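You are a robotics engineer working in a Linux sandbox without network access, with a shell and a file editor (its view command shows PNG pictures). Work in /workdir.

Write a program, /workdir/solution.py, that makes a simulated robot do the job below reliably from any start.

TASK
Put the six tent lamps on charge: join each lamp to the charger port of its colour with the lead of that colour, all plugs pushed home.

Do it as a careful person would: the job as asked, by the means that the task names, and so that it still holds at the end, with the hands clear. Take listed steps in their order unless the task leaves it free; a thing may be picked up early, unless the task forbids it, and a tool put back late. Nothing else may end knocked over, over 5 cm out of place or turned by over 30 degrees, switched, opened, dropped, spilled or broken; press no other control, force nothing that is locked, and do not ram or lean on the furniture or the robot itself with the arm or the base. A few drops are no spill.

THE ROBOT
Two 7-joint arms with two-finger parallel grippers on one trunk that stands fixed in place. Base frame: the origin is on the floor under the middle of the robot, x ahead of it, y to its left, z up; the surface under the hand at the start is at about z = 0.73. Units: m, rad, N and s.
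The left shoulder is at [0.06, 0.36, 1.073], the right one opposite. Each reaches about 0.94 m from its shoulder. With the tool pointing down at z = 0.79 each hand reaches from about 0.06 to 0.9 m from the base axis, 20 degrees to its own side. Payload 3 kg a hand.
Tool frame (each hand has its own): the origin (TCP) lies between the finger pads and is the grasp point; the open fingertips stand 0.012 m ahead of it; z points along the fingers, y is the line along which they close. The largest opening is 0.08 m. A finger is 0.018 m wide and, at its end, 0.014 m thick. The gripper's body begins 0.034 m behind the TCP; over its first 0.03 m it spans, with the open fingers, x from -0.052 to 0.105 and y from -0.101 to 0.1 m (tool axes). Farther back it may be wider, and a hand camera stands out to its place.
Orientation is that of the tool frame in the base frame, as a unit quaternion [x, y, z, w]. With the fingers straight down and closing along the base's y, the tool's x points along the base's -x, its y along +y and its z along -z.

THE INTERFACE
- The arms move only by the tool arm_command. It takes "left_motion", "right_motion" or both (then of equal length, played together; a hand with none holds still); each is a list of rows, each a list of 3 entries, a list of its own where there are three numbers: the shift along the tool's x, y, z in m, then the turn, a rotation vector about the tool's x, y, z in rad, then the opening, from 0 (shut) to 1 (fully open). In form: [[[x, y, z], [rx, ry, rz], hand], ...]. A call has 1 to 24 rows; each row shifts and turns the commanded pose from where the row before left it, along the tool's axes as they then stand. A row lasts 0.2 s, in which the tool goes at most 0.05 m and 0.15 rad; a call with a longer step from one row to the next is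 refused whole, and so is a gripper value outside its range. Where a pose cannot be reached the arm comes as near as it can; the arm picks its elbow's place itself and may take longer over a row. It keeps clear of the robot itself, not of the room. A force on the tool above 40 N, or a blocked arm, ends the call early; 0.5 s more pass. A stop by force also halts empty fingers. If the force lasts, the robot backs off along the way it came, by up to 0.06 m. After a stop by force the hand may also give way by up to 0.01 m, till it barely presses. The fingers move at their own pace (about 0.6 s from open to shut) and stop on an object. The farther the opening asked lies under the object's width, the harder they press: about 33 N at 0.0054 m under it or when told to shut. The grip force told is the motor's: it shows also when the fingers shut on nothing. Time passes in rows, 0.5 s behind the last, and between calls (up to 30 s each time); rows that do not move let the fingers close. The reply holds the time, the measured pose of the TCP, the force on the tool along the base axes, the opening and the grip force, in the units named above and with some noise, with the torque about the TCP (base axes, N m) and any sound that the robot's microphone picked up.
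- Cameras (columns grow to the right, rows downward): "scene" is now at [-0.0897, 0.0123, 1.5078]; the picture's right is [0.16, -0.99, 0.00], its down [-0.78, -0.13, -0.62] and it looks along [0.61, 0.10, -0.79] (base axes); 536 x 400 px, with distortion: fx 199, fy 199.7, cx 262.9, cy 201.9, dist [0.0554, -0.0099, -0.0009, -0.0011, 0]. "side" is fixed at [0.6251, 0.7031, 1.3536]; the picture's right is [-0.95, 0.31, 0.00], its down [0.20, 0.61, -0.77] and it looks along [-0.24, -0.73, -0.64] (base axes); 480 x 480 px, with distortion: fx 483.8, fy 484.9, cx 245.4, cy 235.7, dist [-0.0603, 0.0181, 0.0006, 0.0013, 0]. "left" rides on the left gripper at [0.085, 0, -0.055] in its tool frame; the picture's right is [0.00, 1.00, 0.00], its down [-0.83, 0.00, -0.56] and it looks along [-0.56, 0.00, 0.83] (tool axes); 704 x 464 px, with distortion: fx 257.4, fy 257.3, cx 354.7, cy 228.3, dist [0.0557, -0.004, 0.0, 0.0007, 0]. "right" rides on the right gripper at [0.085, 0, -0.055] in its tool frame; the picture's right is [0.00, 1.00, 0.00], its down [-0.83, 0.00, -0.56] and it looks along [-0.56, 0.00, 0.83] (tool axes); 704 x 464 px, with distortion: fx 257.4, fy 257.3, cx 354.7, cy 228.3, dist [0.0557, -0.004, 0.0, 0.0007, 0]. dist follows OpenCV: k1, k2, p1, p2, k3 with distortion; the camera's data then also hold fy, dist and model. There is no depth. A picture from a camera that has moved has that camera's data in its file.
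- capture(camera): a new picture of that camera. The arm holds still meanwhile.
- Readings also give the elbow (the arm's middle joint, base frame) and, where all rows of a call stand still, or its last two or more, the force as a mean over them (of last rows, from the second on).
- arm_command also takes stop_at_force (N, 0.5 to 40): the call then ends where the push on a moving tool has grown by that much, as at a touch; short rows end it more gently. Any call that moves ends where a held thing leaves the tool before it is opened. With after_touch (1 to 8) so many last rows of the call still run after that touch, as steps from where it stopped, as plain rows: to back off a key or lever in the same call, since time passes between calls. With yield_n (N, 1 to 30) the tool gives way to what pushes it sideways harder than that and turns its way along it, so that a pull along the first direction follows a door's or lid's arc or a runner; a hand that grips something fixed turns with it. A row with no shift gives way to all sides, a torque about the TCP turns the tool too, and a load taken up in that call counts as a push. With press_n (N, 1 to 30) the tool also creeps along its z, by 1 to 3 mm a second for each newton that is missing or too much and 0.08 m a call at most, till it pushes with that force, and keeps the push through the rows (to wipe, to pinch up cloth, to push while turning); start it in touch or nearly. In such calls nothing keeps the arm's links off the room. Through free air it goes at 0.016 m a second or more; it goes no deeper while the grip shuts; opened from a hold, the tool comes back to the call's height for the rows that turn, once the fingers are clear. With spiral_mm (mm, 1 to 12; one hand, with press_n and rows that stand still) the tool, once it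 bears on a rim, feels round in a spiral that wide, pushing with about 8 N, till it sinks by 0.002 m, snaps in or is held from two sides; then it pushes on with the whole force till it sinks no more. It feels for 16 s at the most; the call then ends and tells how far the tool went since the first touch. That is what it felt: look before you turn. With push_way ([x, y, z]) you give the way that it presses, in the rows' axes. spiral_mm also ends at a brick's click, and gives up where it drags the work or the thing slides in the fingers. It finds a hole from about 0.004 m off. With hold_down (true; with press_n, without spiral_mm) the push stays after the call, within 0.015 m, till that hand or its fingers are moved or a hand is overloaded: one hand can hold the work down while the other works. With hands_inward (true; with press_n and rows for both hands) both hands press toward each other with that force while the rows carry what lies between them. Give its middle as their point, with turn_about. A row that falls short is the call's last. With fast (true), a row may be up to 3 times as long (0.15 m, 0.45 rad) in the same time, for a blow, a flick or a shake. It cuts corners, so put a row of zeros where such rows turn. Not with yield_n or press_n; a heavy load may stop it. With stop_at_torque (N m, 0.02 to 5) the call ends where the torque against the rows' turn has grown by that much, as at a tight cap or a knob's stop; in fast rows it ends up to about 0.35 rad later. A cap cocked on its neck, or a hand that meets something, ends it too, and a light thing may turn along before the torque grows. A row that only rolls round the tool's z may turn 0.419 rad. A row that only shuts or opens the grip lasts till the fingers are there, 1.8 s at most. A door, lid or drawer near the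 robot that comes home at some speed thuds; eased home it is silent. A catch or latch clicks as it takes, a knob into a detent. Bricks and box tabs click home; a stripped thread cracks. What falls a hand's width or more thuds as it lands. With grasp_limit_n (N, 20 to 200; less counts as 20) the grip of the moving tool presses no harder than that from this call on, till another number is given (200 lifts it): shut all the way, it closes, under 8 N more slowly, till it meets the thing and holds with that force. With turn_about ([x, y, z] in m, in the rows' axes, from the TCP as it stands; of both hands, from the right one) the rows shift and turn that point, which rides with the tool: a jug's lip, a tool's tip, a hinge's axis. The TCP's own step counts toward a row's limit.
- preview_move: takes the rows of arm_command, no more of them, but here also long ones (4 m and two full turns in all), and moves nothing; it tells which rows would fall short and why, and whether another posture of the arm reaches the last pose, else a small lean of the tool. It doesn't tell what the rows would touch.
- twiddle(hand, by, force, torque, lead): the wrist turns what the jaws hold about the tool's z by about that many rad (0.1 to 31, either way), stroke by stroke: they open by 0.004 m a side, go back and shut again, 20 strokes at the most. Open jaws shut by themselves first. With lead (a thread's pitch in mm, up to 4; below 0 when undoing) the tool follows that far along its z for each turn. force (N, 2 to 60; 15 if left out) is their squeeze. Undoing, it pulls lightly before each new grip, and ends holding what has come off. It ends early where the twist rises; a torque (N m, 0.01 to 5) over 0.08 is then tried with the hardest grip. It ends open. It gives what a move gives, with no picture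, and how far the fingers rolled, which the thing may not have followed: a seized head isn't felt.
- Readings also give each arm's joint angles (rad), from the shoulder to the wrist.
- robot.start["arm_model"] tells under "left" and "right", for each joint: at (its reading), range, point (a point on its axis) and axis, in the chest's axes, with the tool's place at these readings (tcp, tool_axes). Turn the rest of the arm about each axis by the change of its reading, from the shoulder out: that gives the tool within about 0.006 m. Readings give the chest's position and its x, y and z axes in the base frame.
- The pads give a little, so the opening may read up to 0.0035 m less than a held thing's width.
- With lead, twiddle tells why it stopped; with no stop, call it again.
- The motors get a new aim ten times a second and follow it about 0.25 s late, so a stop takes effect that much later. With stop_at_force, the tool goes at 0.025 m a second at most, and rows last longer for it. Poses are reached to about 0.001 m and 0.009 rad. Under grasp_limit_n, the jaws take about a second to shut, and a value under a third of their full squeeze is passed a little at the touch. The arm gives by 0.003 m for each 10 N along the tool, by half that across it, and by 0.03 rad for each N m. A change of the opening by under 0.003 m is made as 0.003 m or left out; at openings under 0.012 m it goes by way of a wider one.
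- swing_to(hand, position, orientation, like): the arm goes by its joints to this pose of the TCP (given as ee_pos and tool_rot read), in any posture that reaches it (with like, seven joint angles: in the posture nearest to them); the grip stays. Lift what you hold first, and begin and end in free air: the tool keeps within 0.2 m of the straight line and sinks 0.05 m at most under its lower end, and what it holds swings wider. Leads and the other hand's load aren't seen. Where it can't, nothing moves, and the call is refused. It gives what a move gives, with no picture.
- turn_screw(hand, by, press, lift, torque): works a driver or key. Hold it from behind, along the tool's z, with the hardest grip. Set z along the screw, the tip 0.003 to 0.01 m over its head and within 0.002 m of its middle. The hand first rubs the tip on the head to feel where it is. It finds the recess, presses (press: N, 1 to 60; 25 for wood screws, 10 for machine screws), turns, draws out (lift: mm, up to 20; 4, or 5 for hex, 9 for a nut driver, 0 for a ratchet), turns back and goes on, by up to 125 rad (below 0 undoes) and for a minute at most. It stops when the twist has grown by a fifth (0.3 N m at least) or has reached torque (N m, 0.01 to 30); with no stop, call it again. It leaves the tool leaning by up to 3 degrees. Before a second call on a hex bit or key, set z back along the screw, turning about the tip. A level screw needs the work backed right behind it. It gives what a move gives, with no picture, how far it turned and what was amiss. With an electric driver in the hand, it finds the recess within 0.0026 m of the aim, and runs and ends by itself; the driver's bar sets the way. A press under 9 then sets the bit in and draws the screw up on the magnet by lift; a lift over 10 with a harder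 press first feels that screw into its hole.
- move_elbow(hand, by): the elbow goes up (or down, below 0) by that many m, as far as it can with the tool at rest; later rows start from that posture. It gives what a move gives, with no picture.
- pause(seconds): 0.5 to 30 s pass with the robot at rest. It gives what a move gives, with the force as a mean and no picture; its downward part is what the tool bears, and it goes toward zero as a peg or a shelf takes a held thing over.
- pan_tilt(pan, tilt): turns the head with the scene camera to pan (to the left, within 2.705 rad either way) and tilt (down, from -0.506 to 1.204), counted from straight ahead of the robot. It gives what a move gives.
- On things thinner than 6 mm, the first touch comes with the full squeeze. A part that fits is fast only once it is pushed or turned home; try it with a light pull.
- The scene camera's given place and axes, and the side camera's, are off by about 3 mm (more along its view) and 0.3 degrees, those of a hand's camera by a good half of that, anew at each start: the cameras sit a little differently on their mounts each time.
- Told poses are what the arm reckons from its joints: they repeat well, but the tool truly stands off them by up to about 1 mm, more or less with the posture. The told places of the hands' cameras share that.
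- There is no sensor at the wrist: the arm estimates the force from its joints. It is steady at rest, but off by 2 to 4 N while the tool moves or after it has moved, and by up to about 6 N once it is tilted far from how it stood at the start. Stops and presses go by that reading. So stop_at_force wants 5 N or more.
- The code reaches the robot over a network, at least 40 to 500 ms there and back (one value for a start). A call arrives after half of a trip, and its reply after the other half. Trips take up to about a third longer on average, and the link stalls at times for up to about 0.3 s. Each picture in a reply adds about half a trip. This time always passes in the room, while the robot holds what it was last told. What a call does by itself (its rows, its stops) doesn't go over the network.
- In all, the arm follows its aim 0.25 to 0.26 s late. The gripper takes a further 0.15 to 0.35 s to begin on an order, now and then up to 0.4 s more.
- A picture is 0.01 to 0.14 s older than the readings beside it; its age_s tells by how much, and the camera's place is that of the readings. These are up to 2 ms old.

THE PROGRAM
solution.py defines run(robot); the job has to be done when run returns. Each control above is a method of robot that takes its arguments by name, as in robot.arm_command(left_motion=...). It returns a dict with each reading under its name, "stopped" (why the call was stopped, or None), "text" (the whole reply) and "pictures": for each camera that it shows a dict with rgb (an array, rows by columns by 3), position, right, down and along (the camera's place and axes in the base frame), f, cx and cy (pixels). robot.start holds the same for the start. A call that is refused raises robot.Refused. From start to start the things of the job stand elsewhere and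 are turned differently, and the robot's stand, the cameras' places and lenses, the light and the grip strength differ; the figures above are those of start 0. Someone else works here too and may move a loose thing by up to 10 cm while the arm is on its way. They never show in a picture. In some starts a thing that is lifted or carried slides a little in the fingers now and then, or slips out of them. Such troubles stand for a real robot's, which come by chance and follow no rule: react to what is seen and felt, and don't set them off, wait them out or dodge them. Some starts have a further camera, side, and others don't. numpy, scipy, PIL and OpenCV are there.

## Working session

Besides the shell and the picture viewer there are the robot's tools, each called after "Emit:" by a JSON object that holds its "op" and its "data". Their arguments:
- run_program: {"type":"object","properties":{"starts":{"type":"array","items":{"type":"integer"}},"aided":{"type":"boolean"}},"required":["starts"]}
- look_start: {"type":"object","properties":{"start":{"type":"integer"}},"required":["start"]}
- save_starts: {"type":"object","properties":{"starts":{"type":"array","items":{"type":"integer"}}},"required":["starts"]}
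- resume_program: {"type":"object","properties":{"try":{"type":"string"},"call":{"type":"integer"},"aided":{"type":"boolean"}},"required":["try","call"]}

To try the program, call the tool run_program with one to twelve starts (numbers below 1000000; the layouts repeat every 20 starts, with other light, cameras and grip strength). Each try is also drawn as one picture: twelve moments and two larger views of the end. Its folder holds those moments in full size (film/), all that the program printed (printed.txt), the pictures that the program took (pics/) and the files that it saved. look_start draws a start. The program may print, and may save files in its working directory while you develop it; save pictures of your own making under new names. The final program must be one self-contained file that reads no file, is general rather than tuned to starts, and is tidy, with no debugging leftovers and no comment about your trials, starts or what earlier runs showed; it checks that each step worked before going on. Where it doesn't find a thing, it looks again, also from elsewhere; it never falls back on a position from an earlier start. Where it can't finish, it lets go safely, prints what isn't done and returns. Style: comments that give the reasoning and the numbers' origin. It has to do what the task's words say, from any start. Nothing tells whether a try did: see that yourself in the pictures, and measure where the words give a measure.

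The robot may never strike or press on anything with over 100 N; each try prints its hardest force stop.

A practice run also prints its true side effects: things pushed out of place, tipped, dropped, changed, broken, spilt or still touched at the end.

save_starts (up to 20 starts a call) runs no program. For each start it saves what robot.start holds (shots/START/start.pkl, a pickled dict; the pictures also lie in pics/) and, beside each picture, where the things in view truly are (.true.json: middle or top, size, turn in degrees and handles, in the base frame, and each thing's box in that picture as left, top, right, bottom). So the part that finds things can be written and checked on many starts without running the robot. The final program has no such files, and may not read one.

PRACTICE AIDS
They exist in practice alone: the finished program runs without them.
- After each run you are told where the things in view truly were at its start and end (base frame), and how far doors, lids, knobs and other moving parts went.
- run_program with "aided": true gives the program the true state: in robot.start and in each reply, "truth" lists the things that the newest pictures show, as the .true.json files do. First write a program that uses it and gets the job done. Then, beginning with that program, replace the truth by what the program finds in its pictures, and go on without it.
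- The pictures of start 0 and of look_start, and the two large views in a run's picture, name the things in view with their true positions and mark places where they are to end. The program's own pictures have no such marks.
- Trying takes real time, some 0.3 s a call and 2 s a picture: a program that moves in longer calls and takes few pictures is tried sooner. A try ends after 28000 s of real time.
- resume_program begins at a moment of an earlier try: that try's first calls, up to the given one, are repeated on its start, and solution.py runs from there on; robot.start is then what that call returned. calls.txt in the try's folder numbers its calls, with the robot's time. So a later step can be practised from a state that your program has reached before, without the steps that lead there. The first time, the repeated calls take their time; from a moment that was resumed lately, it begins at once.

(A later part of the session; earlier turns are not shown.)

```bash
cd /workdir; cat dev/res_plug.py; cat dev/debug.py; cat dev/build.sh
```

```text
# ==== resume at a sighting over a hole
def run(robot):
    import pickle
    base = pickle.load(open(sorted(__import__('glob').glob('/workdir/shots/*/start.pkl'))[0], 'rb')) if False else None
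    start = robot.start
    start.setdefault('chest position', [0, 0, 1.073])
    start.setdefault('arm_model', {h: {'point': [None, [0.06, 0.36 * s, 0]]} for h, s in SIDE.items()})
    job = Job(Spy(robot)); rig, scene = job.rig, job.scene
    hand = min(SIDE, key=lambda h: rig.aim[h][2])
    key, hole = {'left': (('lamp', 'yellow'), [0.630, 0.340]), 'right': (('lamp', 'orange'), [0.580, -0.190])}[hand]
    scene.holes[key] = np.array([*hole, FACE['lamp']])
    pose = rig.aim[hand]
    job.hold = Record(tip=(scene.holes[key] + 0.055 * UP - pose[:3]) @ axes(pose) * [1, 0, 1], lean=round(pose[4] / DEG / 5) * 5 * DEG + 90 * DEG)
    log('hold', job.hold, USUAL_HOLD, deg(pose))
    rig.opening[hand] = 0; job.holding = PLUG_WIDTHS
    push = Job.push
    def pushed(self, h, rest):
        rig.look(h); r = push(self, h, rest); rig.look(h); return r
    Job.push = pushed
    try: job.plug_in(hand, key)
    except Setback as e: log('SETBACK', e)
    rig.look(hand)
    log('loose', job.loose)


# ==== development logging (not part of the final program)
import builtins, pickle, time as _time
np.set_printoptions(precision=4, suppress=True, linewidth=200)
_T0 = _time.time()
def log(*a):
    with open('log.txt', 'a') as f: builtins.print(*a, file=f)
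def deg(p): return f'[{p[0]:.4f} {p[1]:.4f} {p[2]:.4f} | {p[3]/DEG:.0f} {p[4]/DEG:.0f} {p[5]/DEG:.0f}]'
_play = Rig.play
_calls = [0]; _robot = []; _job = []
def _extra(r): return [l[:330] for l in r['text'].split('\n') if not l.startswith(('time', 'left_', 'right_', 'chest', 'head', 'left joints', 'right joints', 'stops'))]
class Spy:
    def __init__(s, r): s._r = r; s.start = r.start; s.Refused = r.Refused; _robot.append(s)
    def __getattr__(s, n):
        def f(**k):
            _calls[0] += 1
            try: r = getattr(s._r, n)(**k)
            except s.Refused as e:
                log('   REFUSED', n, e); raise
            if n in ('swing_to', 'move_elbow'):
                h = k['hand']; log(f"   #{_calls[0]} t={r['time']:.0f} {n} {h} el{np.round(r[h+'_elbow'],2)} q{np.round(r[h+'_joint angles'],1)}", _extra(r) or '')
            return r
        return f
def _logged(self, tracks, **o):
    ok = _play(self, tracks, **o); r = self.reading
    for h in tracks:
        log(f"   #{_calls[0]} t={r['time']:.0f}/{_time.time()-_T0:.0f} {h[0]} {deg(self.pose(h))} e{((self.pose(h)-tracks[h][-1])[:3]*1000).round(1)} F{r[h+'_ft_force']} w{self.width(h)} q{np.round(r[h+'_joint angles'],1)}", {k: v for k, v in o.items() if k != 'push_way'} or '', _extra(r) or '')
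    return ok
Rig.play = _logged
_look = Rig.look
def _looked(self, hand):
    v = _look(self, hand); v.number = _calls[0]; log('   look', hand, _calls[0]); p = self.pose(hand)
    pickle.dump(dict(v.__dict__, rgb=v.rgb.astype(np.uint8), clear=None, mount=self.mount[hand], tool=p[:3], tool_axes=axes(p), opening=self.width(hand)), open(f'v{_calls[0]:04d}.pkl', 'wb'))
    return v
Rig.look = _looked
_next = Planner.next_step
def _nexted(self, table):
    pickle.dump({k: v for k, v in self.scene.__dict__.items() if k != 'rig'} | dict(spots=self.spots, failures=[Record(hand=f.hand, key=f.key, at=f.at) for f in self.tried], mount=self.rig.mount, posture=self.rig.posture), open(f's{_calls[0]:04d}.pkl', 'wb'))
    o = _next(self, table)
    if o: log('STEP', o.step, o.hand, o.key, 'cost', round(float(o.cost), 2), 'at', o.at[:2].round(3), 'buried', table.lie(o.key[1]).covered, f'{table.lie(o.key[1]).bare_from(o.plug.point if hasattr(o, "plug") else o.at):.2f}', 'lean', round(getattr(o, 'lean', 0) / DEG), *(['way', round(wrapped(o.way) / DEG), o.far] if hasattr(o, 'far') else ['SLIDE'] if getattr(o, 'run_up', 0) else []), 'call', _calls[0])
    else: log('STEP none', len(self.scene.filled))
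    return o
Planner.next_step = _nexted
def _wrap(cls, name, show):
    f = getattr(cls, name)
    def g(self, *a, **k):
        r = f(self, *a, **k); t = show(self, r, *a, **k)
        if t: log(name, t)
        return r
    setattr(cls, name, g)
_wrap(Scene, 'same_plug', lambda j, r, h, p, w: f'{((r.point - p.point)[:2] * 1000).round(1)} {wrapped(r.yaw - p.yaw) / DEG:.0f} q{r.quality:.2f}' if r else 'NONE')
_wrap(Job, 'feel_for_hole', lambda j, r, h, k: f'{k} face {(r - upright(j.hold, j.scene.holes[k])[2]) * 1000:.1f} peck {((j.rig.aim[h] - upright(j.hold, j.scene.holes[k]))[:2] * 1000).round()} sank {(r - j.rig.pose(h)[2]) * 1000:.1f}' + (j.__dict__.update(_face=r) or ''))
_wrap(Job, 'push', lambda j, r, h, rest: f'{r} depth {(getattr(j, "_face", 0) - j.rig.pose(h)[2]) * 1000:.1f}')
_wrap(Job, 'grip_standing', lambda j, r, h, k, d: f'{k}')
_wrap(Job, 'press_again', lambda j, r, o, t: f'{o.key}')
_wrap(Scene, 'find_row', lambda j, r: f'{j.middle} {len(j.holes)} mounts {[(m * 1000).round(1) for m in j.rig.mount.values()]}')
_sight = Job.sight_hole
def _sighted(self, hand, key):
    before, n = self.scene.holes[key].copy(), _calls[0]; r = _sight(self, hand, key)
    log('sight_hole', key, r, ((self.scene.holes[key] - before) * 1000).round(1), 'calls', _calls[0] - n); return r
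Job.sight_hole = _sighted
_review = Scene.review_holes
def _reviewed(self, views):
    h, f = dict(self.holes), set(self.filled); _review(self, views)
    for k in h:
        if np.any(h[k] != self.holes[k]): log('REVIEW moved', k, ((self.holes[k] - h[k]) * 1000).round(1))
    if f != self.filled: log('REVIEW open', f - self.filled)
Scene.review_holes = _reviewed
MAX_SETBACKS = 99
_setbacks = [0]
class _Abort(BaseException): pass
_withdraw = Job.withdraw
def _withdrawn(self, *a):
    _withdraw(self, *a)
    if _setbacks[0] >= MAX_SETBACKS:
        self.scene.look_down(); raise _Abort
Job.withdraw = _withdrawn
# test of the recovery: open the jaws for a moment at a random carry
SLIPS = 0
_carry = Job.carry; _slip = Record(left=None, count=0, rng=None)
def _carried(self, hand, *way, **k):
    if SLIPS and _slip.rng is None:
        _slip.rng = np.random.default_rng(int(abs(sum(_robot[0].start['pictures']['scene']['position'])) * 1e6))
        _slip.left = set(_slip.rng.choice(75, SLIPS, replace=False).tolist())
    _slip.count += 1
    if SLIPS and _slip.count - 1 in _slip.left:
        import sys
        log('INJECT slip before carry', _slip.count, 'from', sys._getframe(1).f_code.co_name, sys._getframe(2).f_code.co_name, deg(self.rig.aim[hand]), 'call', _calls[0])
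        self.rig.grip(hand, 0.022); self.rig.grip(hand, 0)
    return _carry(self, hand, *way, **k)
Job.carry = _carried
_work = Job.work
def _worked(self):
    try: _work(self)
    except Exception:
        import traceback; log(traceback.format_exc()); raise
Job.work = _worked
def print(*a):
    builtins.print(*a); log('PRINT', *a); _setbacks[0] += ' lead: ' in str(a[0])
_run = run
def run(robot):
    try: _run(Spy(robot))
    except _Abort: print('aborted')
cd /workdir; cat src/[a-y]_*.py dev/debug.py > solution.py; for l in "$@"; do echo "$l" >> solution.py; done; python3 -m py_compile solution.py && rm -rf __pycache__
```

```bash
cd /workdir; ls runs/032_start130/pics runs/031_start119/pics; cat dev/pm.py; python3 dev/pm.py 032_start130 3 200,100,520,380 2 4 9 13 19 29 32
```

```text
runs/031_start119/pics:
398_left.json
398_left.png
402_left.json
402_left.png
407_left.json
407_left.png
410_left.json
410_left.png

runs/032_start130/pics:
315_right.json
315_right.png
319_right.json
319_right.png
324_right.json
324_right.png
328_right.json
328_right.png
334_right.json
334_right.png
338_right.json
338_right.png
344_right.json
344_right.png
348_right.json
348_right.png
"""pm.py TRY cols x0,y0,x1,y1 scale names...: montage of a try's pictures."""
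import sys,glob,cv2,numpy as np
d,cols,box,sc=sys.argv[1],int(sys.argv[2]),[int(v) for v in sys.argv[3].split(',')],float(sys.argv[4])
t=[]
for n in sys.argv[5:]:
    f=glob.glob(f'/workdir/runs/{d}/pics/{int(n):03d}_*.png')[0]
    im=cv2.resize(cv2.imread(f)[box[1]:box[3],box[0]:box[2]],None,fx=sc,fy=sc,interpolation=cv2.INTER_CUBIC)
    cv2.putText(im,f.split('/')[-1][:5],(5,20),0,0.7,(0,255,255),2); t.append(im)
while len(t)%cols: t.append(0*t[0])
cv2.imwrite('/workdir/dev/a.png',np.vstack([np.hstack(t[i:i+cols]) for i in range(0,len(t),cols)]))Traceback (most recent call last):
  File "/workdir/dev/pm.py", line 6, in <module>
    f=glob.glob(f'/workdir/runs/{d}/pics/{int(n):03d}_*.png')[0]
      ~~~~~~~~~~~~~~~~~~~~~~~~~~~~~~~~~~~~~~~~~~~~~~~~~~~~~~~^^^
IndexError: list index out of range
```

View /workdir/dev/a.png

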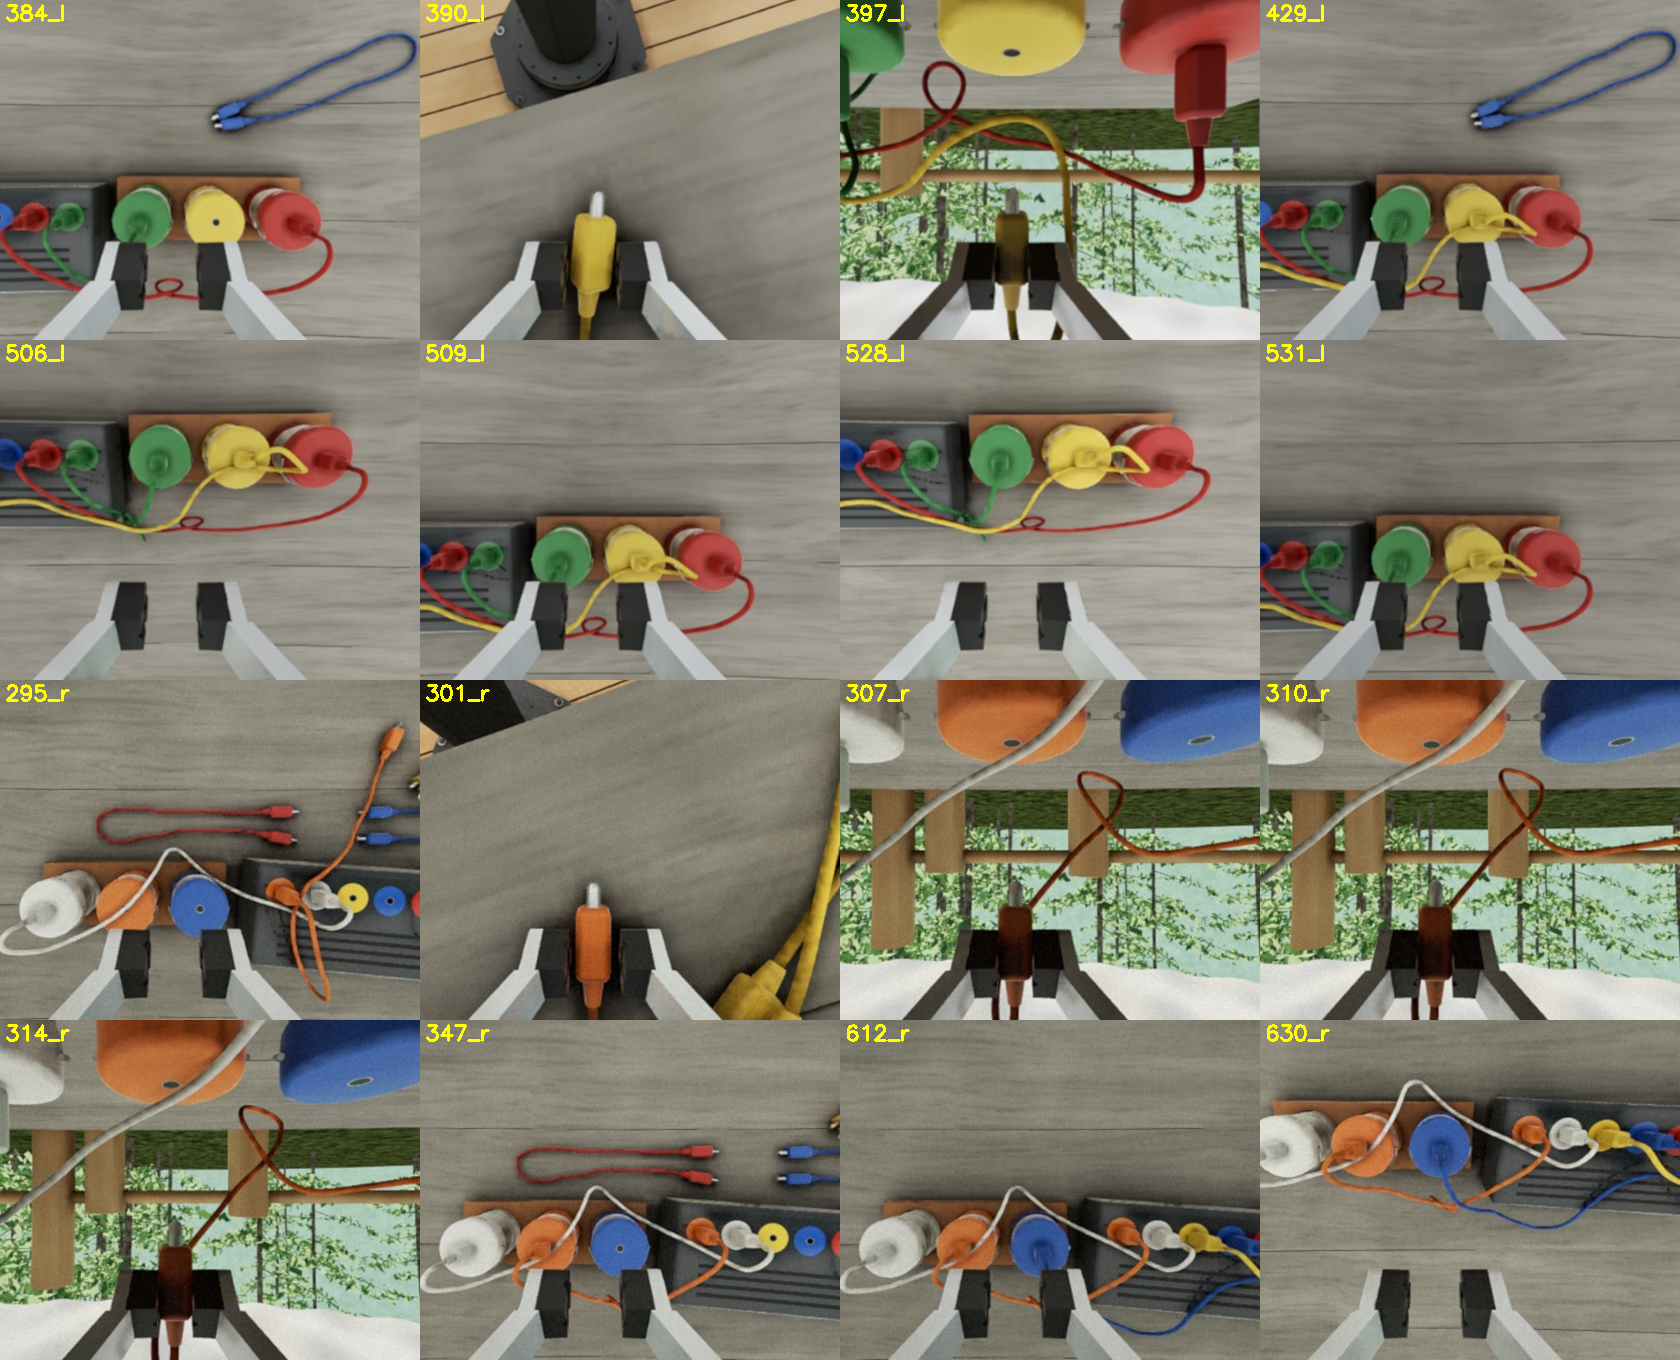

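```bash
cd /workdir; python3 dev/pm.py 032_start130 4 230,120,490,380 1.6 319 324 328 334 338 344 348; cp dev/a.png dev/b.png;  python3 dev/pm.py 031_start119 4 230,120,490,380 1.6 398 402 407 410; python3 -c "
import cv2,numpy as np
cv2.imwrite('dev/a.png',np.vstack([cv2.imread('dev/b.png'),cv2.imread('dev/a.png')]))"
```

```text
(no output)
```

View /workdir/dev/a.png

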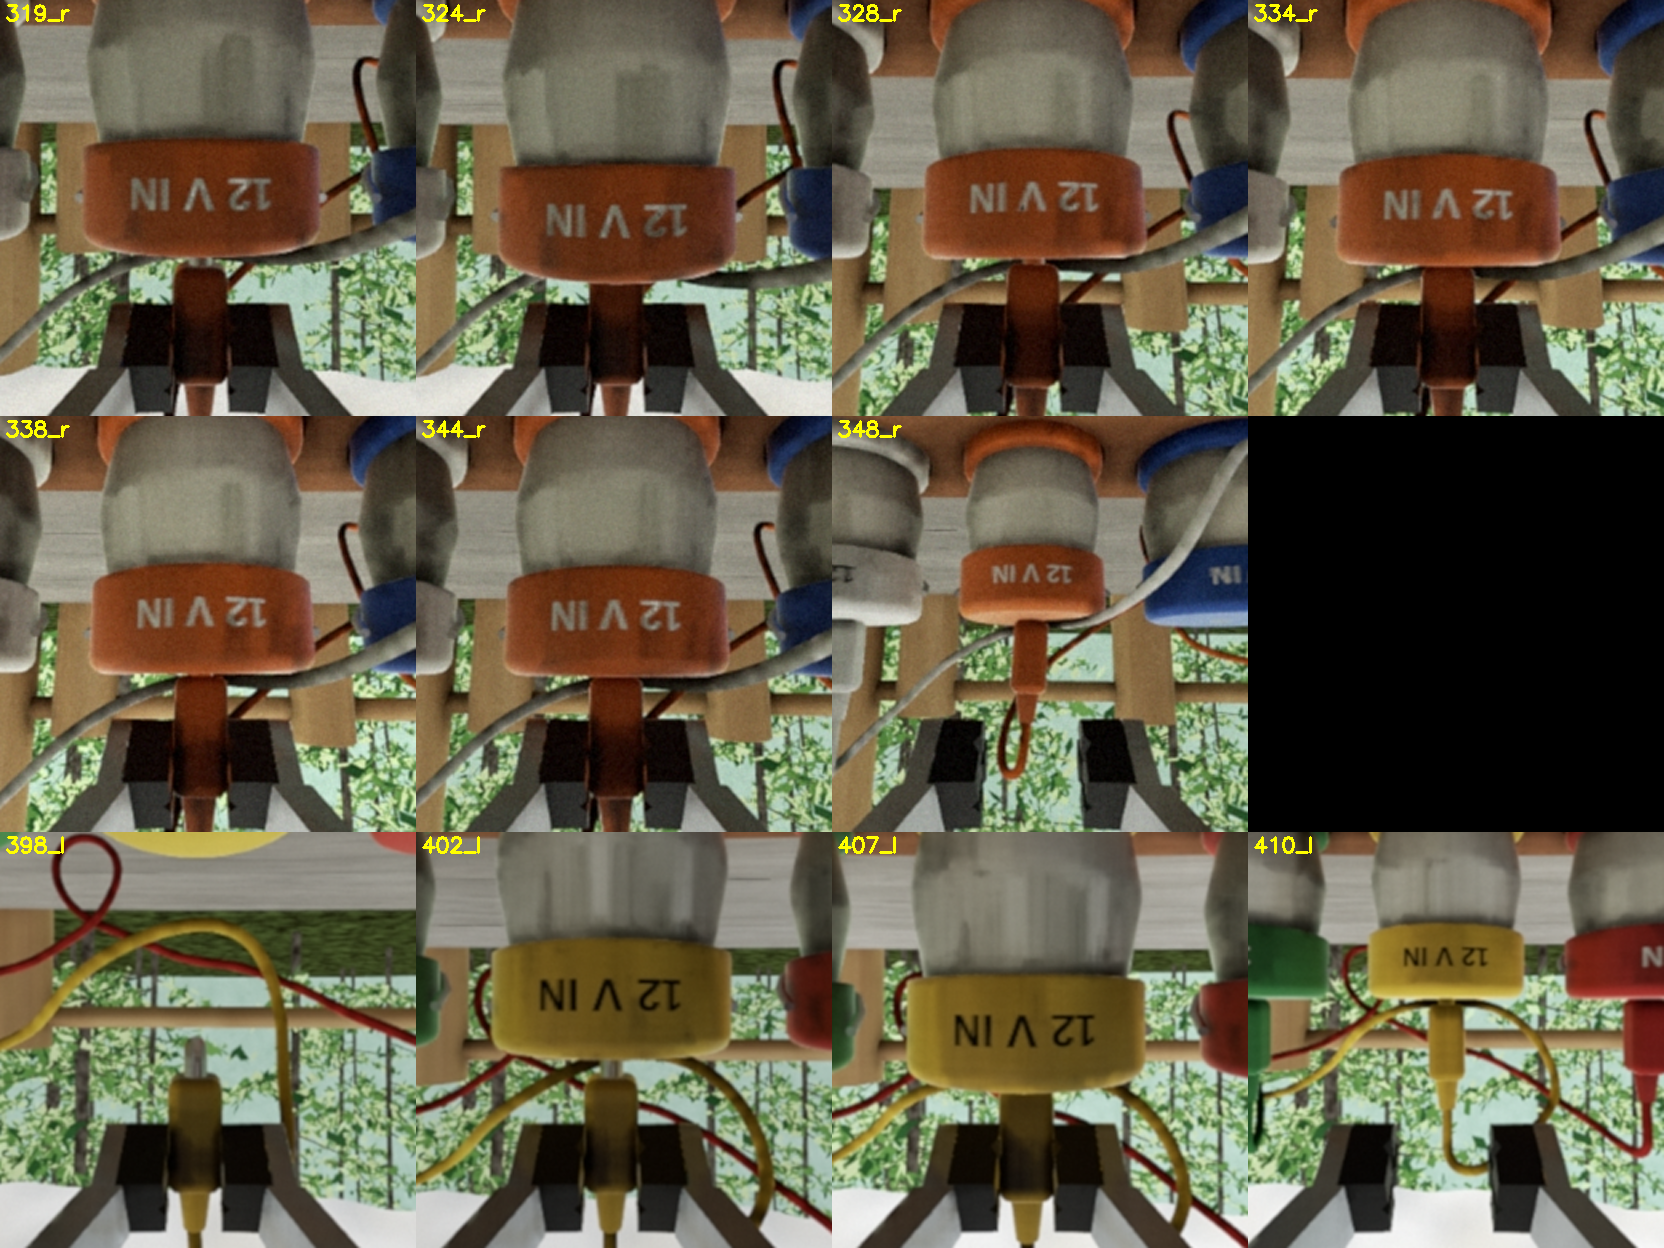

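```bash
cd /workdir; ls dev/res_* ; for r in $(ls runs | cut -c1-3 | sort -u); do n=$(cat runs/${r}_*/log.txt 2>/dev/null | grep -c "^sight_hole ('lamp'"); f=$(cat runs/${r}_*/log.txt 2>/dev/null | grep -c "^sight_hole ('lamp'.*False"); echo $r $n $f; done; grep -H "^sight_hole ('lamp'.*False" runs/02*/log.txt | cut -c1-150; cat src/f_grasps.py
```

```text
dev/res_plug.py
002 0 0
003 0 0
004 0 0
005 0 0
006 0 0
007 0 0
008 0 0
009 0 0
010 0 0
011 0 0
012 0 0
013 0 0
014 0 0
015 0 0
016 0 0
017 0 0
018 0 0
019 0 0
020 24 0
021 46 0
022 65 0
023 0 0
024 0 0
025 70 0
026 72 0
027 72 0
028 71 0
029 0 0
030 0 0
031 0 0
032 0 0


# -------------------------------------------------------------------------------------------------- ways to take hold

# A lying plug is taken with the fingers leaning 45 degrees over its cable. Leaning 45 degrees the other way then
# stands it upright, so no regrasp is needed. More lean would put the palm on the table. Less lean needs less room
# behind the plug, but lowers the camera at the hole.
LEANS = (45 * DEG, 35 * DEG)
# Fingers that lean this way keep the 0.2 m wide palm off the row while their tips work right in front of it.
AWAY = -21 * DEG
# 3.5 mm beside a plug let the fingers in between neighbours. A cable gets more, as it may be taken askew.
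PLUG_OPENING, CABLE_OPENING = 0.02, 0.028
# At a standing plug, the open fingers have to fit between its neighbours, 36 mm to each side. They leave it this way.
STANDING_OPENING = 0.022
BACK_OUT = np.array([-0.05, 0.0, 0.02])
# What the shut jaws read. A plug is held across its flats or its corners; between these lies a plug with a cable
# caught beside it. A cable sinks into the pads, but reads wide if it is held askew.
PLUG_WIDTHS = ((0.0105, 0.0145), (0.016, 0.0185))
CABLE_WIDTHS = ((0.0002, 0.02),)
CLEARANCE = 0.006       # between hand and row: the errors of the arm, of the holes' places and of the blocks' sizes
RUN_UP = 0.042          # so far ahead of a grasp, the fingers come down clear of the pin of a plug that lies beside it
RAKE_GAP = 0.006        # from a cable's middle to the fingertips that come down beside it
# From a level hand that holds one plug to the tip of the other one, which hangs under it.
HANG = np.array([0.05, 0.0, -0.455])


def wrist_yaw(hand, yaw):
    """The turn of this yaw that the wrist can do: 200 degrees inward, 160 outward."""
    return SIDE[hand] * (wrapped(SIDE[hand] * yaw + 20 * DEG) - 20 * DEG)


def plug_grasp(hand, point, yaw, lean):
    """The fingertips' lowest edge, 15 mm under the TCP, stays 1 mm over the table. The pads sit 6 mm behind the
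    body's middle, so that the fingertips are still 4 mm off the face when the plug is home."""
    return pose_at([*(point - 0.006 * heading(yaw))[:2], TABLE + 0.016], wrist_yaw(hand, yaw + np.pi), lean)


def tips_at(hand, point, yaw, pitch):
    """The pose with the fingertips' lowest edge at this point: 12 mm ahead of the TCP, half a finger to one side."""
    pose = pose_at(point, wrist_yaw(hand, yaw), pitch)
    return shifted(pose, -axes(pose) @ [-0.009 * np.sign(pitch), 0, 0.012])


def backed_off(pose, distance):
    """Back along the fingers, and a little higher."""
    return shifted(pose, distance * (0.3 * UP - 0.8 * axes(pose)[:, 2]))


def room(grasp, blocks):
    """The hand's least distance from the blocks at a plug grasp and on its way there."""
    return min(hand_gap(backed_off(grasp, distance), blocks, PLUG_OPENING) for distance in (0, 0.03, 0.06))


def hold_of(point, yaw, pose):
    """How a lying plug sits in a hand that has closed on it: the jaws centre it between them."""
    return Record(tip=(point + PIN_TIP * heading(yaw) - pose[:3]) @ axes(pose) * [1, 0, 1], lean=pose[4])


USUAL_HOLD = hold_of(LYING * UP, 0.0, plug_grasp('left', LYING * UP, 0.0, LEANS[0]))


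def upright(hold, place):
    """The pose that holds a plug upright with its tip at this place."""
    pose = pose_at(place, 0, hold.lean - 90 * DEG)
    return shifted(pose, -axes(pose) @ hold.tip)
```

```bash
cd /workdir; cat src/h_planner.py
```

```text
# ----------------------------------------------------------------------------------------------------------- choosing

# All steps are rated on one scale. Taking a free plug costs about 1. A step that only prepares another one costs 1.5
# more, and what is likely to fail (a cable under a finger, a repeat of a failure) about 3 more. What may disturb other
# leads or put one over the table's edge costs 4 to 6 more. The marks on that scale:
EASY = 2.5          # up to here, no preparing step could be cheaper
POOR = 9            # from here on, look from elsewhere before making the step
STUCK = 11          # from here on, leave a half-joined lead and begin another one
HOPELESS = 16       # from here on, don't try


def cheapest(options):
    return min(options, key=lambda option: option.cost, default=None)


def least_cost(options):
    return min((option.cost for option in options), default=np.inf)


class Planner:
    """Rates the steps that could be made on a map of the table. An option names its step, its hand, the hole that it
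    serves (key) and the place where it begins (at)."""

    def __init__(self, rig, scene):
        self.rig, self.scene = rig, scene
        self.tried = []                                       # options not to repeat on a lead that has not moved
        self.spots = {colour: [] for colour in COLOURS}       # where each lead's free plug has been laid

    def strain(self, hand, pose):
        """A cost for poses near the ends of the arm's reach, or with the wrist turned far outward."""
        stretch = self.rig.stretch(hand, pose)
        if not FOLDED + 0.005 < stretch < REACH:
            return np.inf
        return (ramp(stretch, 0.55, REACH) + ramp(-stretch, -0.3, -FOLDED)
                + 1.5 * ramp(SIDE[hand] * pose[3], 100 * DEG, 140 * DEG))

    def hole_strain(self, hand, key):
        return self.strain(hand, upright(USUAL_HOLD, self.scene.holes[key] - PIN * UP))

    def taking(self, point, yaw, key):
        """The least strain with which a hand could take a plug from here to its hole."""
        return min(self.strain(hand, plug_grasp(hand, point, yaw, LEANS[1])) + self.hole_strain(hand, key)
                   for hand in SIDE)

    def history(self, hand, key, point):
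        """A cost for trying this lead again within a finger's width of the same place; half for the other hand."""
        return sum(3 if hand == earlier.hand else 1.5 for earlier in self.tried
                   if earlier.key[1] == key[1] and np.linalg.norm((earlier.at - point)[:2]) < 0.015)

    def plug_options(self, table, plugs, key):
        """Ways to take a plug: straight down on it, or along the table from in front of its pin, which pushes a
        neighbouring plug back out of the way."""
        leads, others, blocks = table.leads(), table.leads(without=key[1]), self.scene.blocks()
        lumps = table.lumps(leads)
        cables = leads * (cv2.dilate(lumps, np.ones((5, 5), np.uint8)) < 0.3)
        for plug, run_up in itertools.product(plugs, (0, RUN_UP)):
            # The open fingers stand 10 to 24 mm to each side. A cable is in the way only under their tips, a plug
            # under their slanting sides too, and anything that lies on the plug would be gripped with it.
            landing = plug.point + run_up * heading(plug.yaw)
            clutter = (5 * table.share(leads, landing, plug.yaw, (-0.01, 0.006), (0.0115, 0.025))
                       + 8 * table.share(lumps, landing, plug.yaw, (-0.02, 0.013), (0.0115, 0.026))
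                       + 10 * table.share(others, plug.point, plug.yaw, (-RELIEF, BODY - 0.002), (0, 0.006)))
            if run_up:      # sliding fingers would sweep cables along
                clutter += 0.7 + 10 * table.share(cables, plug.point, plug.yaw, (-0.01, run_up), (0.008, 0.025))
            partner = next((other.point for other in plugs if other is not plug), plug.point)
            for hand, lean in itertools.product(SIDE, LEANS):
                grasps = [plug_grasp(hand, point, plug.yaw, lean) for point in (plug.point, landing)]
                gap = min(room(grasp, blocks) for grasp in grasps)
                if gap > CLEARANCE:
                    cost = (max(self.strain(hand, grasp) for grasp in grasps) + self.hole_strain(hand, key)
                            + self.history(hand, key, landing) + clutter + 2 * (1 - plug.quality)
                            + LEANS[0] - lean + 0.5 * ramp(-gap, -0.025, 0))
                    yield Record(cost=cost, step='connect', hand=hand, key=key, at=landing, plug=plug, lean=lean,
                                 run_up=run_up, partner=partner)

    def rake_options(self, table, plugs, key):
        """Ways to push a plug into the open, square to its cable and 16 to 41 mm behind its strain relief, where the
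        cable is stiff enough to take the plug along."""
        plan, leads, blocks = table.plan, table.leads(), self.scene.blocks()
        others = ndimage.binary_dilation(table.others(key[1]), iterations=8).astype(np.float32)
        for plug, (point, yaw), side in itertools.product(plugs, table.cable_points(key[1]), (1, -1)):
            forward = heading(plug.yaw)
            behind, aside = (plug.point - point) @ forward, np.cross(forward, plug.point - point)[2]
            if not 0.04 < behind < 0.065 or abs(aside) > 0.3 * behind:
                continue
            way = plug.yaw + wrapped(2 * (yaw - plug.yaw)) / 2 + side * np.pi / 2
            start = point - RAKE_GAP * heading(way)
            clutter = 20 * table.share(leads, start - 0.005 * heading(way), way, (-0.006, 0.006), (0, 0.015))
            for far in (0.04, 0.06, 0.08, 0.1, 0.12):
                # This half of the lead swings about its bend, 0.2 m behind the plug, which turns the plug as on a
                # radius of 0.3 m. It would shove along whatever lies in the swept triangle.
                end, turn = plug.point + far * heading(way), plug.yaw + side * far / 0.3
                pin, bend = plug.point + PIN_TIP * forward, plug.point - 0.2 * forward
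                swept = np.linspace(np.linspace(pin, pin + (far + 0.015) * heading(way), 12), bend, 20)[:15]
                partners = [other.point - plug.point for other in plugs if other is not plug]
                shoved = plan.sample(others, swept).max() + any(
                    to @ heading(way) > 0 and np.linalg.norm(to) < far + 0.04 for to in partners)
                cost = (1.5 + clutter + 3 * far + min(self.taking(end, turn, key), POOR) + 4 * shoved
                        + 6 * ramp(-plan.at(table.inland, end), -0.08, -0.03))
                if cost > HOPELESS - 4:
                    continue
                cost += 4 * ramp(-room(plug_grasp('left', end, turn, LEANS[0]), blocks), -0.03, 0.01)
                for hand in SIDE:
                    pose = tips_at(hand, start, way + np.pi, AWAY)
                    if hand_gap(pose, blocks, 0) > CLEARANCE:
                        effort = self.strain(hand, pose) + self.history(hand, key, point) + 0.2 * abs(pose[3])
                        yield Record(cost=cost + effort, step='rake', hand=hand, key=key, at=point, way=way, far=far)

    def cable_options(self, table, plugs, key):
        """Ways to lift a lead by its cable, which may run through the jaws up to 58 degrees askew. The plugs then
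        land less surely than a raked one, so this costs 2 more than a rake. Only the 30 best are kept."""
        leads, blocks, rated = table.leads(), self.scene.blocks(), []
        for point, yaw in table.cable_points(key[1]):
            # The shorter of the two hanging ends is at least as long as the way to the nearest plug.
            shorter = min((np.linalg.norm(point - plug.point) - RELIEF for plug in plugs), default=0.02)
            if shorter < 0.01:
                continue
            second_strand = table.share(leads, point, yaw, (-0.005, 0.005), (0.005, 0.012))
            for askew in np.radians([0, 25, -25, 42, -42, 58, -58]):
                clutter = 8 * (second_strand + table.share(leads, point, yaw + askew, (-0.007, 0.007), (0.011, 0.029)))
                for hand, turn, pitch in itertools.product(SIDE, (0, np.pi), (-12 * DEG, AWAY)):
                    grasp = tips_at(hand, point - 0.0005 * UP, yaw + askew + turn, pitch)       # just on the table
                    cost = (3.5 + self.strain(hand, grasp) + self.history(hand, key, point) + clutter
                            + 1.2 * askew ** 2 + 0.2 * abs(grasp[3]) + 0.5 * abs(pitch) + 0.5 * ramp(-shorter, -0.2, 0))
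                    rated.append(Record(cost=cost, step='move_lead', hand=hand, key=key, at=point, grasp=grasp,
                                        length=CABLE_LENGTH - shorter))
        rated = sorted((option for option in rated if np.isfinite(option.cost)), key=lambda option: option.cost)
        gaps = ((hand_gap(option.grasp, blocks, CABLE_OPENING), option) for option in rated)
        for gap, option in itertools.islice((pair for pair in gaps if pair[0] > CLEARANCE), 30):
            option.cost += ramp(-gap, -0.02, 0)
            yield option

    def first_end_options(self, table, colour):
        """Ways to begin a lead. Its port comes first: the heavy charger holds the lead while the other end is fetched,
        where a lamp could be pulled over. A lead that lies under others would drag them along, so it waits.

        Where leads are woven, one has to come out from under. Its bend stays a hook, so the best plug is one from
        which more than half of the lead lies bare; moving it by the cable is the worst."""
        key, plugs, lie = ('port', colour), table.plugs(colour, 2), table.lie(colour)
        options = list(self.plug_options(table, plugs, key))
        if lie.covered:
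            for option in options:
                option.cost += 3 * ramp(-lie.bare_from(option.plug.point), -0.6, -0.4) + self.way_out(option, lie).cost
        if least_cost(options) > EASY:
            for option in itertools.chain(self.rake_options(table, plugs, key), self.cable_options(table, plugs, key)):
                option.cost += 2 * lie.touched + 4 * bool(lie.covered)
                options.append(option)
        laying = {hand: self.free_spot(table, colour, hand).cost for hand in {option.hand for option in options}}
        for option in options:
            option.cost += (1.5 + 0.5 * lie.covered) * bool(lie.covered) + laying[option.hand]
        return options

    def second_end_options(self, table, key):
        """Ways to finish a lead. Another one that lies across it would be carried onto the lamps. Laying it again is
        two extra steps, and grows dearer with each time that it has been laid."""
        plugs, covered = table.plugs(key[1], 1), bool(table.lie(key[1]).covered)
        options = list(self.plug_options(table, plugs, key))
        for option in options:
            option.cost += 6 * covered
        if key[0] == 'lamp':
            port = self.scene.holes[mate(key)]
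            for hand in SIDE:
                cost = (3 + 1.5 * len(self.spots[key[1]]) + self.hole_strain(hand, mate(key))
                        + self.history(hand, key, port))
                options.append(Record(cost=cost, step='lay_again', hand=hand, key=mate(key), at=port,
                                      partner=plugs[0].point if plugs else port))
        return options

    def next_step(self, table):
        """The cheapest step, or None. A lead with one end plugged in is finished first, as it lies on top."""
        holes, filled = self.scene.holes, self.scene.filled
        wanted = [key for key in HOLES if key not in filled and key in holes and mate(key) in holes]
        options = [option for key in wanted if mate(key) in filled for option in self.second_end_options(table, key)]
        if least_cost(options) > STUCK:
            options = [option for key in wanted if key[0] == 'port' and mate(key) not in filled
                       for option in self.first_end_options(table, key[1])]
        return cheapest(option for option in options if option.cost < HOPELESS)

    def way_out(self, option, lie):
        """The place to which a covered lead is drawn before it is lifted: along the middle of the strip between the
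        table's edge and the row, away from its other plug, and by its whole length if the hand can reach so far."""
        middle = self.scene.middle
        for far in np.linspace(0.42, 0, 8):
            point = np.array([np.clip(lie.centre[0], middle[0] - 0.19, middle[0] - 0.13),
                              option.partner[1] + np.copysign(far, lie.centre[1] - option.partner[1]), TABLE + 0.1])
            if abs(point[1] - middle[1]) < 0.55 and self.rig.stretch(option.hand, pose_at(point - HANG)) < REACH - 0.02:
                break
        return Record(cost=8 * (0.42 - far), point=point)

    def free_spot(self, table, colour, hand):
        """A place for this hand to lay a plug, from which either hand can take it to its lamp.

        About 0.2 m before the port leaves the leaning hand room beside the row. The spot lies well to one side: from
        straight in front, the cable would loop over the hand and hang across its own hole. The cable draws the plug
        about 25 mm toward the port. A side and a place that have been used for this lead count against it."""
        port, blocks, crowd, spots = self.scene.holes['port', colour], self.scene.blocks(), table.crowd(colour), []
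        for ahead, aside, side in itertools.product((0.19, 0.205, 0.22), (0.13, 0.155, 0.18), (1, -1)):
            point, yaw = np.array([port[0] - ahead, port[1] + side * aside, LYING]), np.arctan2(side * aside, -ahead)
            lying = point - 0.025 * heading(yaw)
            used = sum(2 * (earlier.side == side) + (np.linalg.norm(point - earlier.point) < 0.04)
                       for earlier in self.spots[colour])
            cost = (min(self.taking(lying, yaw, ('lamp', colour)), 5)
                    + min(self.strain(hand, pose_at(point - HANG + 0.03 * UP)), 3)
                    + 1.5 * ramp(-room(plug_grasp(hand, lying, yaw, LEANS[1]), blocks), -0.04, 0)
                    + 2 * ramp(-table.plan.at(table.inland, point), -0.055, -0.015)
                    + 10 * table.plan.at(crowd, lying) + 0.7 * used + 3 * abs(aside - 0.15))
            spots.append(Record(cost=cost, point=point, yaw=yaw, side=side))
        return cheapest(spots)

    def free_line(self, table, colour, hand, length):
        """The ends of a line for this hand to lay a whole lead along, its plugs toward the middle.

        The plugs land up to 45 mm to either side of it. At 0.175 m before the row that leaves room for the palm
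        beside the row, and keeps the lead from sliding over the table's edge."""
        crowd, origin = table.crowd(colour), np.append(self.scene.middle[:2] - [0.175, 0], TABLE)

        def cost(points):       # other leads matter most at the end where the plugs land
            grasp = plug_grasp(hand, points[0], -SIDE[hand] * np.pi / 2, LEANS[0])
            busy = np.average(table.plan.sample(crowd, points), weights=range(len(points), 0, -1))
            return 10 * busy + min(self.strain(hand, grasp), 3)

        line = min((origin + SIDE[hand] * np.linspace([0, start, 0], [0, start + length, 0], 8)
                    for start in (0.08, 0.12, 0.04, 0.16, 0.0, 0.2, -0.04)), key=cost)
        return line[0], line[-1]
```

```bash
cd /workdir; cat src/g_scene.py src/e_rig.py
```

```text
# ------------------------------------------------------------------------------------------------------------ looking

class Scene:
    """What is known of the holes and the table, and the looks that keep it up to date."""

    def __init__(self, rig):
        self.rig = rig
        self.holes = {}             # key: the middle of the hole's mouth
        self.filled = set()         # the keys of the holes that have a plug in them
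        self.middle = None          # of the charger's ports
        self.outline = None         # of the table
        self.grey = {}              # each hand camera's white balance, for views that show no table

    def look_from(self, middle, apart, height, yaw, pitch):
        """A picture from each hand, the cameras so far to either side of a point and so high over the table."""
        rig = self.rig
        places = {hand: [middle[0], middle[1] + side * apart, TABLE + height] for hand, side in SIDE.items()}
        rig.move_both({hand: [rig.in_reach(hand, camera_pose(place, SIDE[hand] * yaw, pitch))]
                       for hand, place in places.items()})
        return [rig.look(hand) for hand in SIDE]

    def look_down(self, shift=(-0.06, 0.0), apart=0.2):
        """The cameras lean 34 degrees on the hands, so this pitch points them about straight down. From 0.34 m each
        shows its half of the table at 1.3 mm a pixel, with the fingertips still over the standing cables."""
        return self.look_from(self.middle[:2] + shift, apart, 0.34, 0, 32 * DEG)

    def look_at_row(self):
        """With less pitch the fingers hide none of the row."""
        return self.look_from(self.middle[:2] - [0.04, 0], 0.18, 0.33, 0, 14 * DEG)

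    def find_row(self):
        """Find the twelve holes and the table, and calibrate the cameras on the holes. Gives views of the table."""
        views, sightings = [], []

        def survey(*where):
            for view in self.look_from(*where):
                views.append(view)
                sightings.extend((view, key, pixel) for key, pixel in find_holes(view, table_grey(view)).items())
            if sightings:
                self.holes, self.rig.mount = adjust(sightings)
            return [point for (kind, _), point in self.holes.items() if kind == 'port']

        # Search from the middle of the space that both arms reach, then from its corners.
        self.rig.opening = {hand: PLUG_OPENING for hand in SIDE}
        for middle in ((0.6, 0.0), (0.45, 0.1), (0.72, -0.1), (0.72, 0.15), (0.45, -0.15)):
            ports = survey(middle, 0.2, 0.4, 0, 12 * DEG)
            if len(ports) >= 4:
                break
        must(len(ports) >= 4, 'the charger was not found')
        # Look once with the wrists turned, for the calibration; then from place to place till all are seen twice.
        middle = np.mean(ports, axis=0)[:2]
        survey(middle - [0.01, 0], 0.2, 0.32, 70 * DEG, 20 * DEG)
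        for shift in ((-0.04, 0), (-0.08, 0.06), (-0.01, -0.06), (-0.08, -0.06), (-0.01, 0.06)):
            ports = survey(middle + shift, 0.18, 0.31, 0, 14 * DEG)
            if all(sum(seen == key for _, seen, _ in sightings) >= 2 for key in HOLES):
                break
        self.middle = np.mean(ports, axis=0)
        views += self.look_down()
        self.outline = table_outline(views, self.middle)
        self.grey = {view.hand: table_grey(view) for view in views[-2:]}
        return views[-2:]

    def review_holes(self, views):
        """A hole that shows open has no plug in it. One that shows elsewhere, by more than a view can err (3 mm) and
        by no more than someone may move a thing (0.1 m), has been moved."""
        for view in views:
            for key, pixel in find_holes(view, table_grey(view)).items():
                point = view.on_plane(pixel, FACE[key[0]])
                off = np.linalg.norm(point - self.holes.get(key, point + UP))
                if key in self.filled and off < 0.003:
                    self.filled.remove(key)
                elif key not in self.filled and 0.006 < off < 0.12:
                    self.holes[key] = point

    def blocks(self):
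        return row_blocks(self.holes, self.filled)

    def table_map(self, views):
        """From beyond the table's front edge to the row, and most of a lead's length past the outer lamps."""
        plan = Plan(self.middle - [0.34, 0.62, 0], self.middle + [0.04, 0.62, 0])
        return TableMap(views, self.blocks(), self.outline, plan)

    def close_up(self, hand, point):
        plan = Plan(point - 0.06, point + 0.06, 0.0005)
        return TableMap([self.rig.look(hand)], self.blocks(), self.outline, plan)

    def same_plug(self, hand, plug, within):
        """The plug as the hand sees it now, or None if it is not about where it was. One that lies 10 mm or more to
        the side is taken for its neighbour, which is at least a body's width away."""
        def off(other):
            return np.linalg.norm(other.point - plug.point)

        return min((other for other in self.close_up(hand, plug.point).plugs(plug.colour, 2)
                    if off(other) < within and abs(wrapped(other.yaw - plug.yaw)) < 25 * DEG
                    and abs((other.point - plug.point) @ heading(plug.yaw + np.pi / 2)) < 0.01), key=off, default=None)

    def cable_shift(self, hand, colour, point):
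        """From a point of a cable to where the hand sees the cable now: at most two cable widths."""
        shifts = [seen - point for seen, _ in self.close_up(hand, point).cable_points(colour)]
        must(any(np.linalg.norm(shift) < 0.008 for shift in shifts), 'the cable is not where it was')
        return min(shifts, key=np.linalg.norm)


# ---------------------------------------------------------------------------------------------------------- the robot

SIDE = {'left': 1, 'right': -1}
OTHER = {'left': 'right', 'right': 'left'}
FULL_OPENING = 0.08
CAMERA = np.array([0.085, 0.0, -0.055])      # the hand camera's place in the tool frame
# Shoulder to wrist is 0.72 m with the arm straight and 0.18 m with the elbow at its stop; these keep a margin.
REACH, FOLDED = 0.70, 0.21
TOUCH = 8                                    # a force stop above the 2 to 6 N by which the reading may be off

# The hand as spheres (x, y, z, radius) in the tool frame: the edges of the palm, the box on its back, the camera and
# the wrist.
HAND_BODY = np.array(
    [(x * s, y, z, 0.0) for y in np.linspace(-0.1, 0.1, 21) for s in (1, -1)
     for x, z in ((0.018, -0.034), (0.03, -0.055), (0.032, -0.08), (0.032, -0.1))]
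    + [(-0.052, y, z, 0.0) for y in (-0.017, 0.017) for z in (-0.046, -0.07, -0.1)]
    + [(*CAMERA, 0.024), (0, 0, -0.13, 0.048), (0, 0, -0.17, 0.05), (0, 0, -0.22, 0.06)])


def hand_gap(pose, blocks, opening):
    """The least distance between the hand at this pose and the blocks. Two spheres cover each finger."""
    fingers = [(0, s * (opening / 2 + 0.007), z, 0.011) for s in (1, -1) for z in (0.004, -0.015)]
    body = np.r_[HAND_BODY, fingers]
    points = pose[:3] + body[:, :3] @ axes(pose).T
    return min((block.gap(points) - body[:, 3]).min() for block in blocks)


def camera_pose(place, yaw, pitch):
    """The pose that puts the hand's camera at this place."""
    pose = pose_at(place, yaw, pitch)
    return shifted(pose, -axes(pose) @ CAMERA)


def parked(hand):
    """High and beside its own shoulder, out of the other hand's way."""
    return pose_at([0.4, 0.55 * SIDE[hand], 1.1], 0, 20 * DEG)


class Setback(Exception):
    """A step did not work; the job goes on from a new look at the table."""


def must(done, otherwise):
    if not done:
        raise Setback(otherwise)


class Rig:
    """Absolute poses on top of the robot's relative rows."""

    def __init__(self, robot):
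        self.robot, self.reading = robot, robot.start
        self.aim = {hand: np.zeros(6) for hand in SIDE}               # the commanded poses
        self.aim = {hand: self.pose(hand) for hand in SIDE}
        self.opening = {hand: FULL_OPENING for hand in SIDE}          # what the next rows ask of the jaws
        self.mount = {hand: np.zeros(6) for hand in SIDE}             # the cameras' corrections
        self.shoulder = {hand: np.add(robot.start['chest position'], robot.start['arm_model'][hand]['point'][1])
                         for hand in SIDE}
        self.posture = {hand: robot.start[hand + '_joint angles'] for hand in SIDE}
        self.sounds = []

    def call(self, control, **arguments):
        """Use a control and keep its reply. False if it was refused, in which case nothing moved."""
        try:
            self.reading = control(**arguments)
        except self.robot.Refused:
            return False
        self.sounds += [line for line in self.reading['text'].splitlines() if line.startswith('heard')]
        return True

    def heard(self, sound, since):
        return any(sound in line for line in self.sounds[since:])

    def pose(self, hand):
        """The measured pose, with the yaw on the same turn as the aim's."""
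        turn = Rotation.from_quat(self.reading[hand + '_tool_rot']) * Rotation.from_matrix(DOWN)
        yaw, roll, pitch = turn.as_euler('ZXY')
        aim = self.aim[hand][3]
        return np.array([*self.reading[hand + '_ee_pos'], aim + wrapped(yaw - aim), pitch, roll])

    def width(self, hand):
        return self.reading[hand + '_grip_width']

    def force(self, hand):
        return np.array(self.reading[hand + '_ft_force'])

    def stretch(self, hand, pose):
        """From shoulder to wrist, which by the arm model is 0.207 m behind the TCP and 0.088 m to the side."""
        fingers = axes(pose)[:, 2]
        span = pose[:3] - 0.207 * fingers - self.shoulder[hand]
        return np.hypot(span @ fingers, np.linalg.norm(np.cross(span, fingers)) - 0.088)

    def in_reach(self, hand, pose, farthest=REACH - 0.02):
        """A pose in free air, moved by up to 0.3 m toward the shoulder or away from it till the arm can take it."""
        outward = (pose[:3] - self.shoulder[hand]) * [1, 1, 0]
        for _ in range(60):
            stretch = self.stretch(hand, pose)
            if FOLDED < stretch < farthest:
                break
            pose = shifted(pose, (0.005 if stretch <= FOLDED else -0.005) * outward / np.linalg.norm(outward))
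        return pose

    def row(self, hand, first, last):
        frame = axes(first)
        return [((last - first)[:3] @ frame).tolist(),
                Rotation.from_matrix(frame.T @ axes(last)).as_rotvec().tolist(),
                float(self.opening[hand] / FULL_OPENING)]

    def track(self, hand, way, step=0.045):
        """Poses one row apart along a way, which bends round the shoulder where it comes too near."""
        poses = [self.aim[hand]]
        for first, last in zip((self.aim[hand], *way), way):
            for pose in blend(first, last, step):
                poses += blend(poses[-1], self.in_reach(hand, pose, np.inf), 0.049)
        return poses

    def play(self, tracks, **options):
        """Run tracks, 24 rows to a call. False if something stopped a hand on its way."""
        length = max(map(len, tracks.values()))
        tracks = {hand: poses + poses[-1:] * (length - len(poses)) for hand, poses in tracks.items()}
        for at in range(0, length - 1, 24):
            parts = {hand: poses[at:at + 25] for hand, poses in tracks.items()}
            motions = {hand + '_motion': [self.row(hand, a, b) for a, b in zip(poses, poses[1:])]
                       for hand, poses in parts.items()}
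            if not self.call(self.robot.arm_command, **motions, **options):
                return False
            self.aim.update({hand: poses[-1] for hand, poses in parts.items()})
            # Rows count from the commanded pose, which the robot resets where it is held up.
            short = [hand for hand in parts
                     if self.reading['stopped'] or f'{hand} hand out of reach' in self.reading['text']]
            self.aim.update({hand: self.pose(hand) for hand in short})
            if short:
                return False
        return True

    def move(self, hand, *way, step=0.045, **options):
        """Go through these poses. A row lasts 0.2 s, so the step sets the speed."""
        return self.play({hand: self.track(hand, way, step)}, **options)

    def move_by(self, hand, shift, **options):
        return self.move(hand, shifted(self.aim[hand], shift), **options)

    def move_both(self, ways):
        return self.play({hand: self.track(hand, way) for hand, way in ways.items()})

    def glide(self, hand, pose):
        """Move with a smooth start and stop. A hanging lead is a pendulum of 0.46 m with a period of 1.4 s; a
        raised-cosine speed over three periods (20 rows) leaves about 1 % of the way as swing."""
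        first = self.aim[hand]
        time = np.linspace(0, 1, 1 + max(20, 2 * len(blend(first, pose))))[1:]
        shares = time - np.sin(2 * np.pi * time) / (2 * np.pi)
        return self.move(hand, *(first + share * (pose - first) for share in shares))

    def grip(self, hand, opening):
        """Gives the width that results. A stop by force halts the fingers, so they are told again."""
        for _ in range(3):
            self.opening[hand] = opening
            if self.play({hand: [self.aim[hand]] * 2}):
                break
        return self.width(hand)

    def swing_out_elbow(self, hand):
        """With the elbow upright, tilting the fingers forward bends the wrist back to its stop. With the elbow 0.18 m
        or more to one side, the wrist rolls over instead. Lowering it by 0.09 m swings it out that far."""
        line = self.aim[hand][:3] - self.shoulder[hand]
        aside = np.cross(line, self.reading[hand + '_elbow'] - self.shoulder[hand])[2] / np.hypot(*line[:2])
        if abs(aside) < 0.18:
            self.call(self.robot.move_elbow, hand=hand, by=-0.09)

    def rise(self, hand, height):
        """Go straight up. If the elbow has strayed so low that it bars the way, raise it first."""
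        for _ in range(3):
            left = height - self.aim[hand][2]
            if left < 0.005 or self.move(hand, self.in_reach(hand, shifted(self.aim[hand], left * UP))):
                return
            self.call(self.robot.move_elbow, hand=hand, by=0.2)

    def settle(self, hand, pose):
        """Go to a pose high in free air, in the upright posture that the arm had at first. This pose is absolute, so
        it also ends the drift that relative rows gather at every stop."""
        if self.call(self.robot.swing_to, hand=hand, position=pose[:3].tolist(), like=self.posture[hand],
                     orientation=Rotation.from_matrix(axes(pose)).as_quat().tolist()):
            self.aim[hand] = pose
            if self.reading['stopped']:
                self.aim[hand] = self.pose(hand)
        else:
            self.move(hand, pose)

    def look(self, hand):
        view = View(self.robot.capture(camera=hand)['pictures'][hand], hand, self.pose(hand), self.width(hand))
        view.remount(self.mount[hand])
        return view
```

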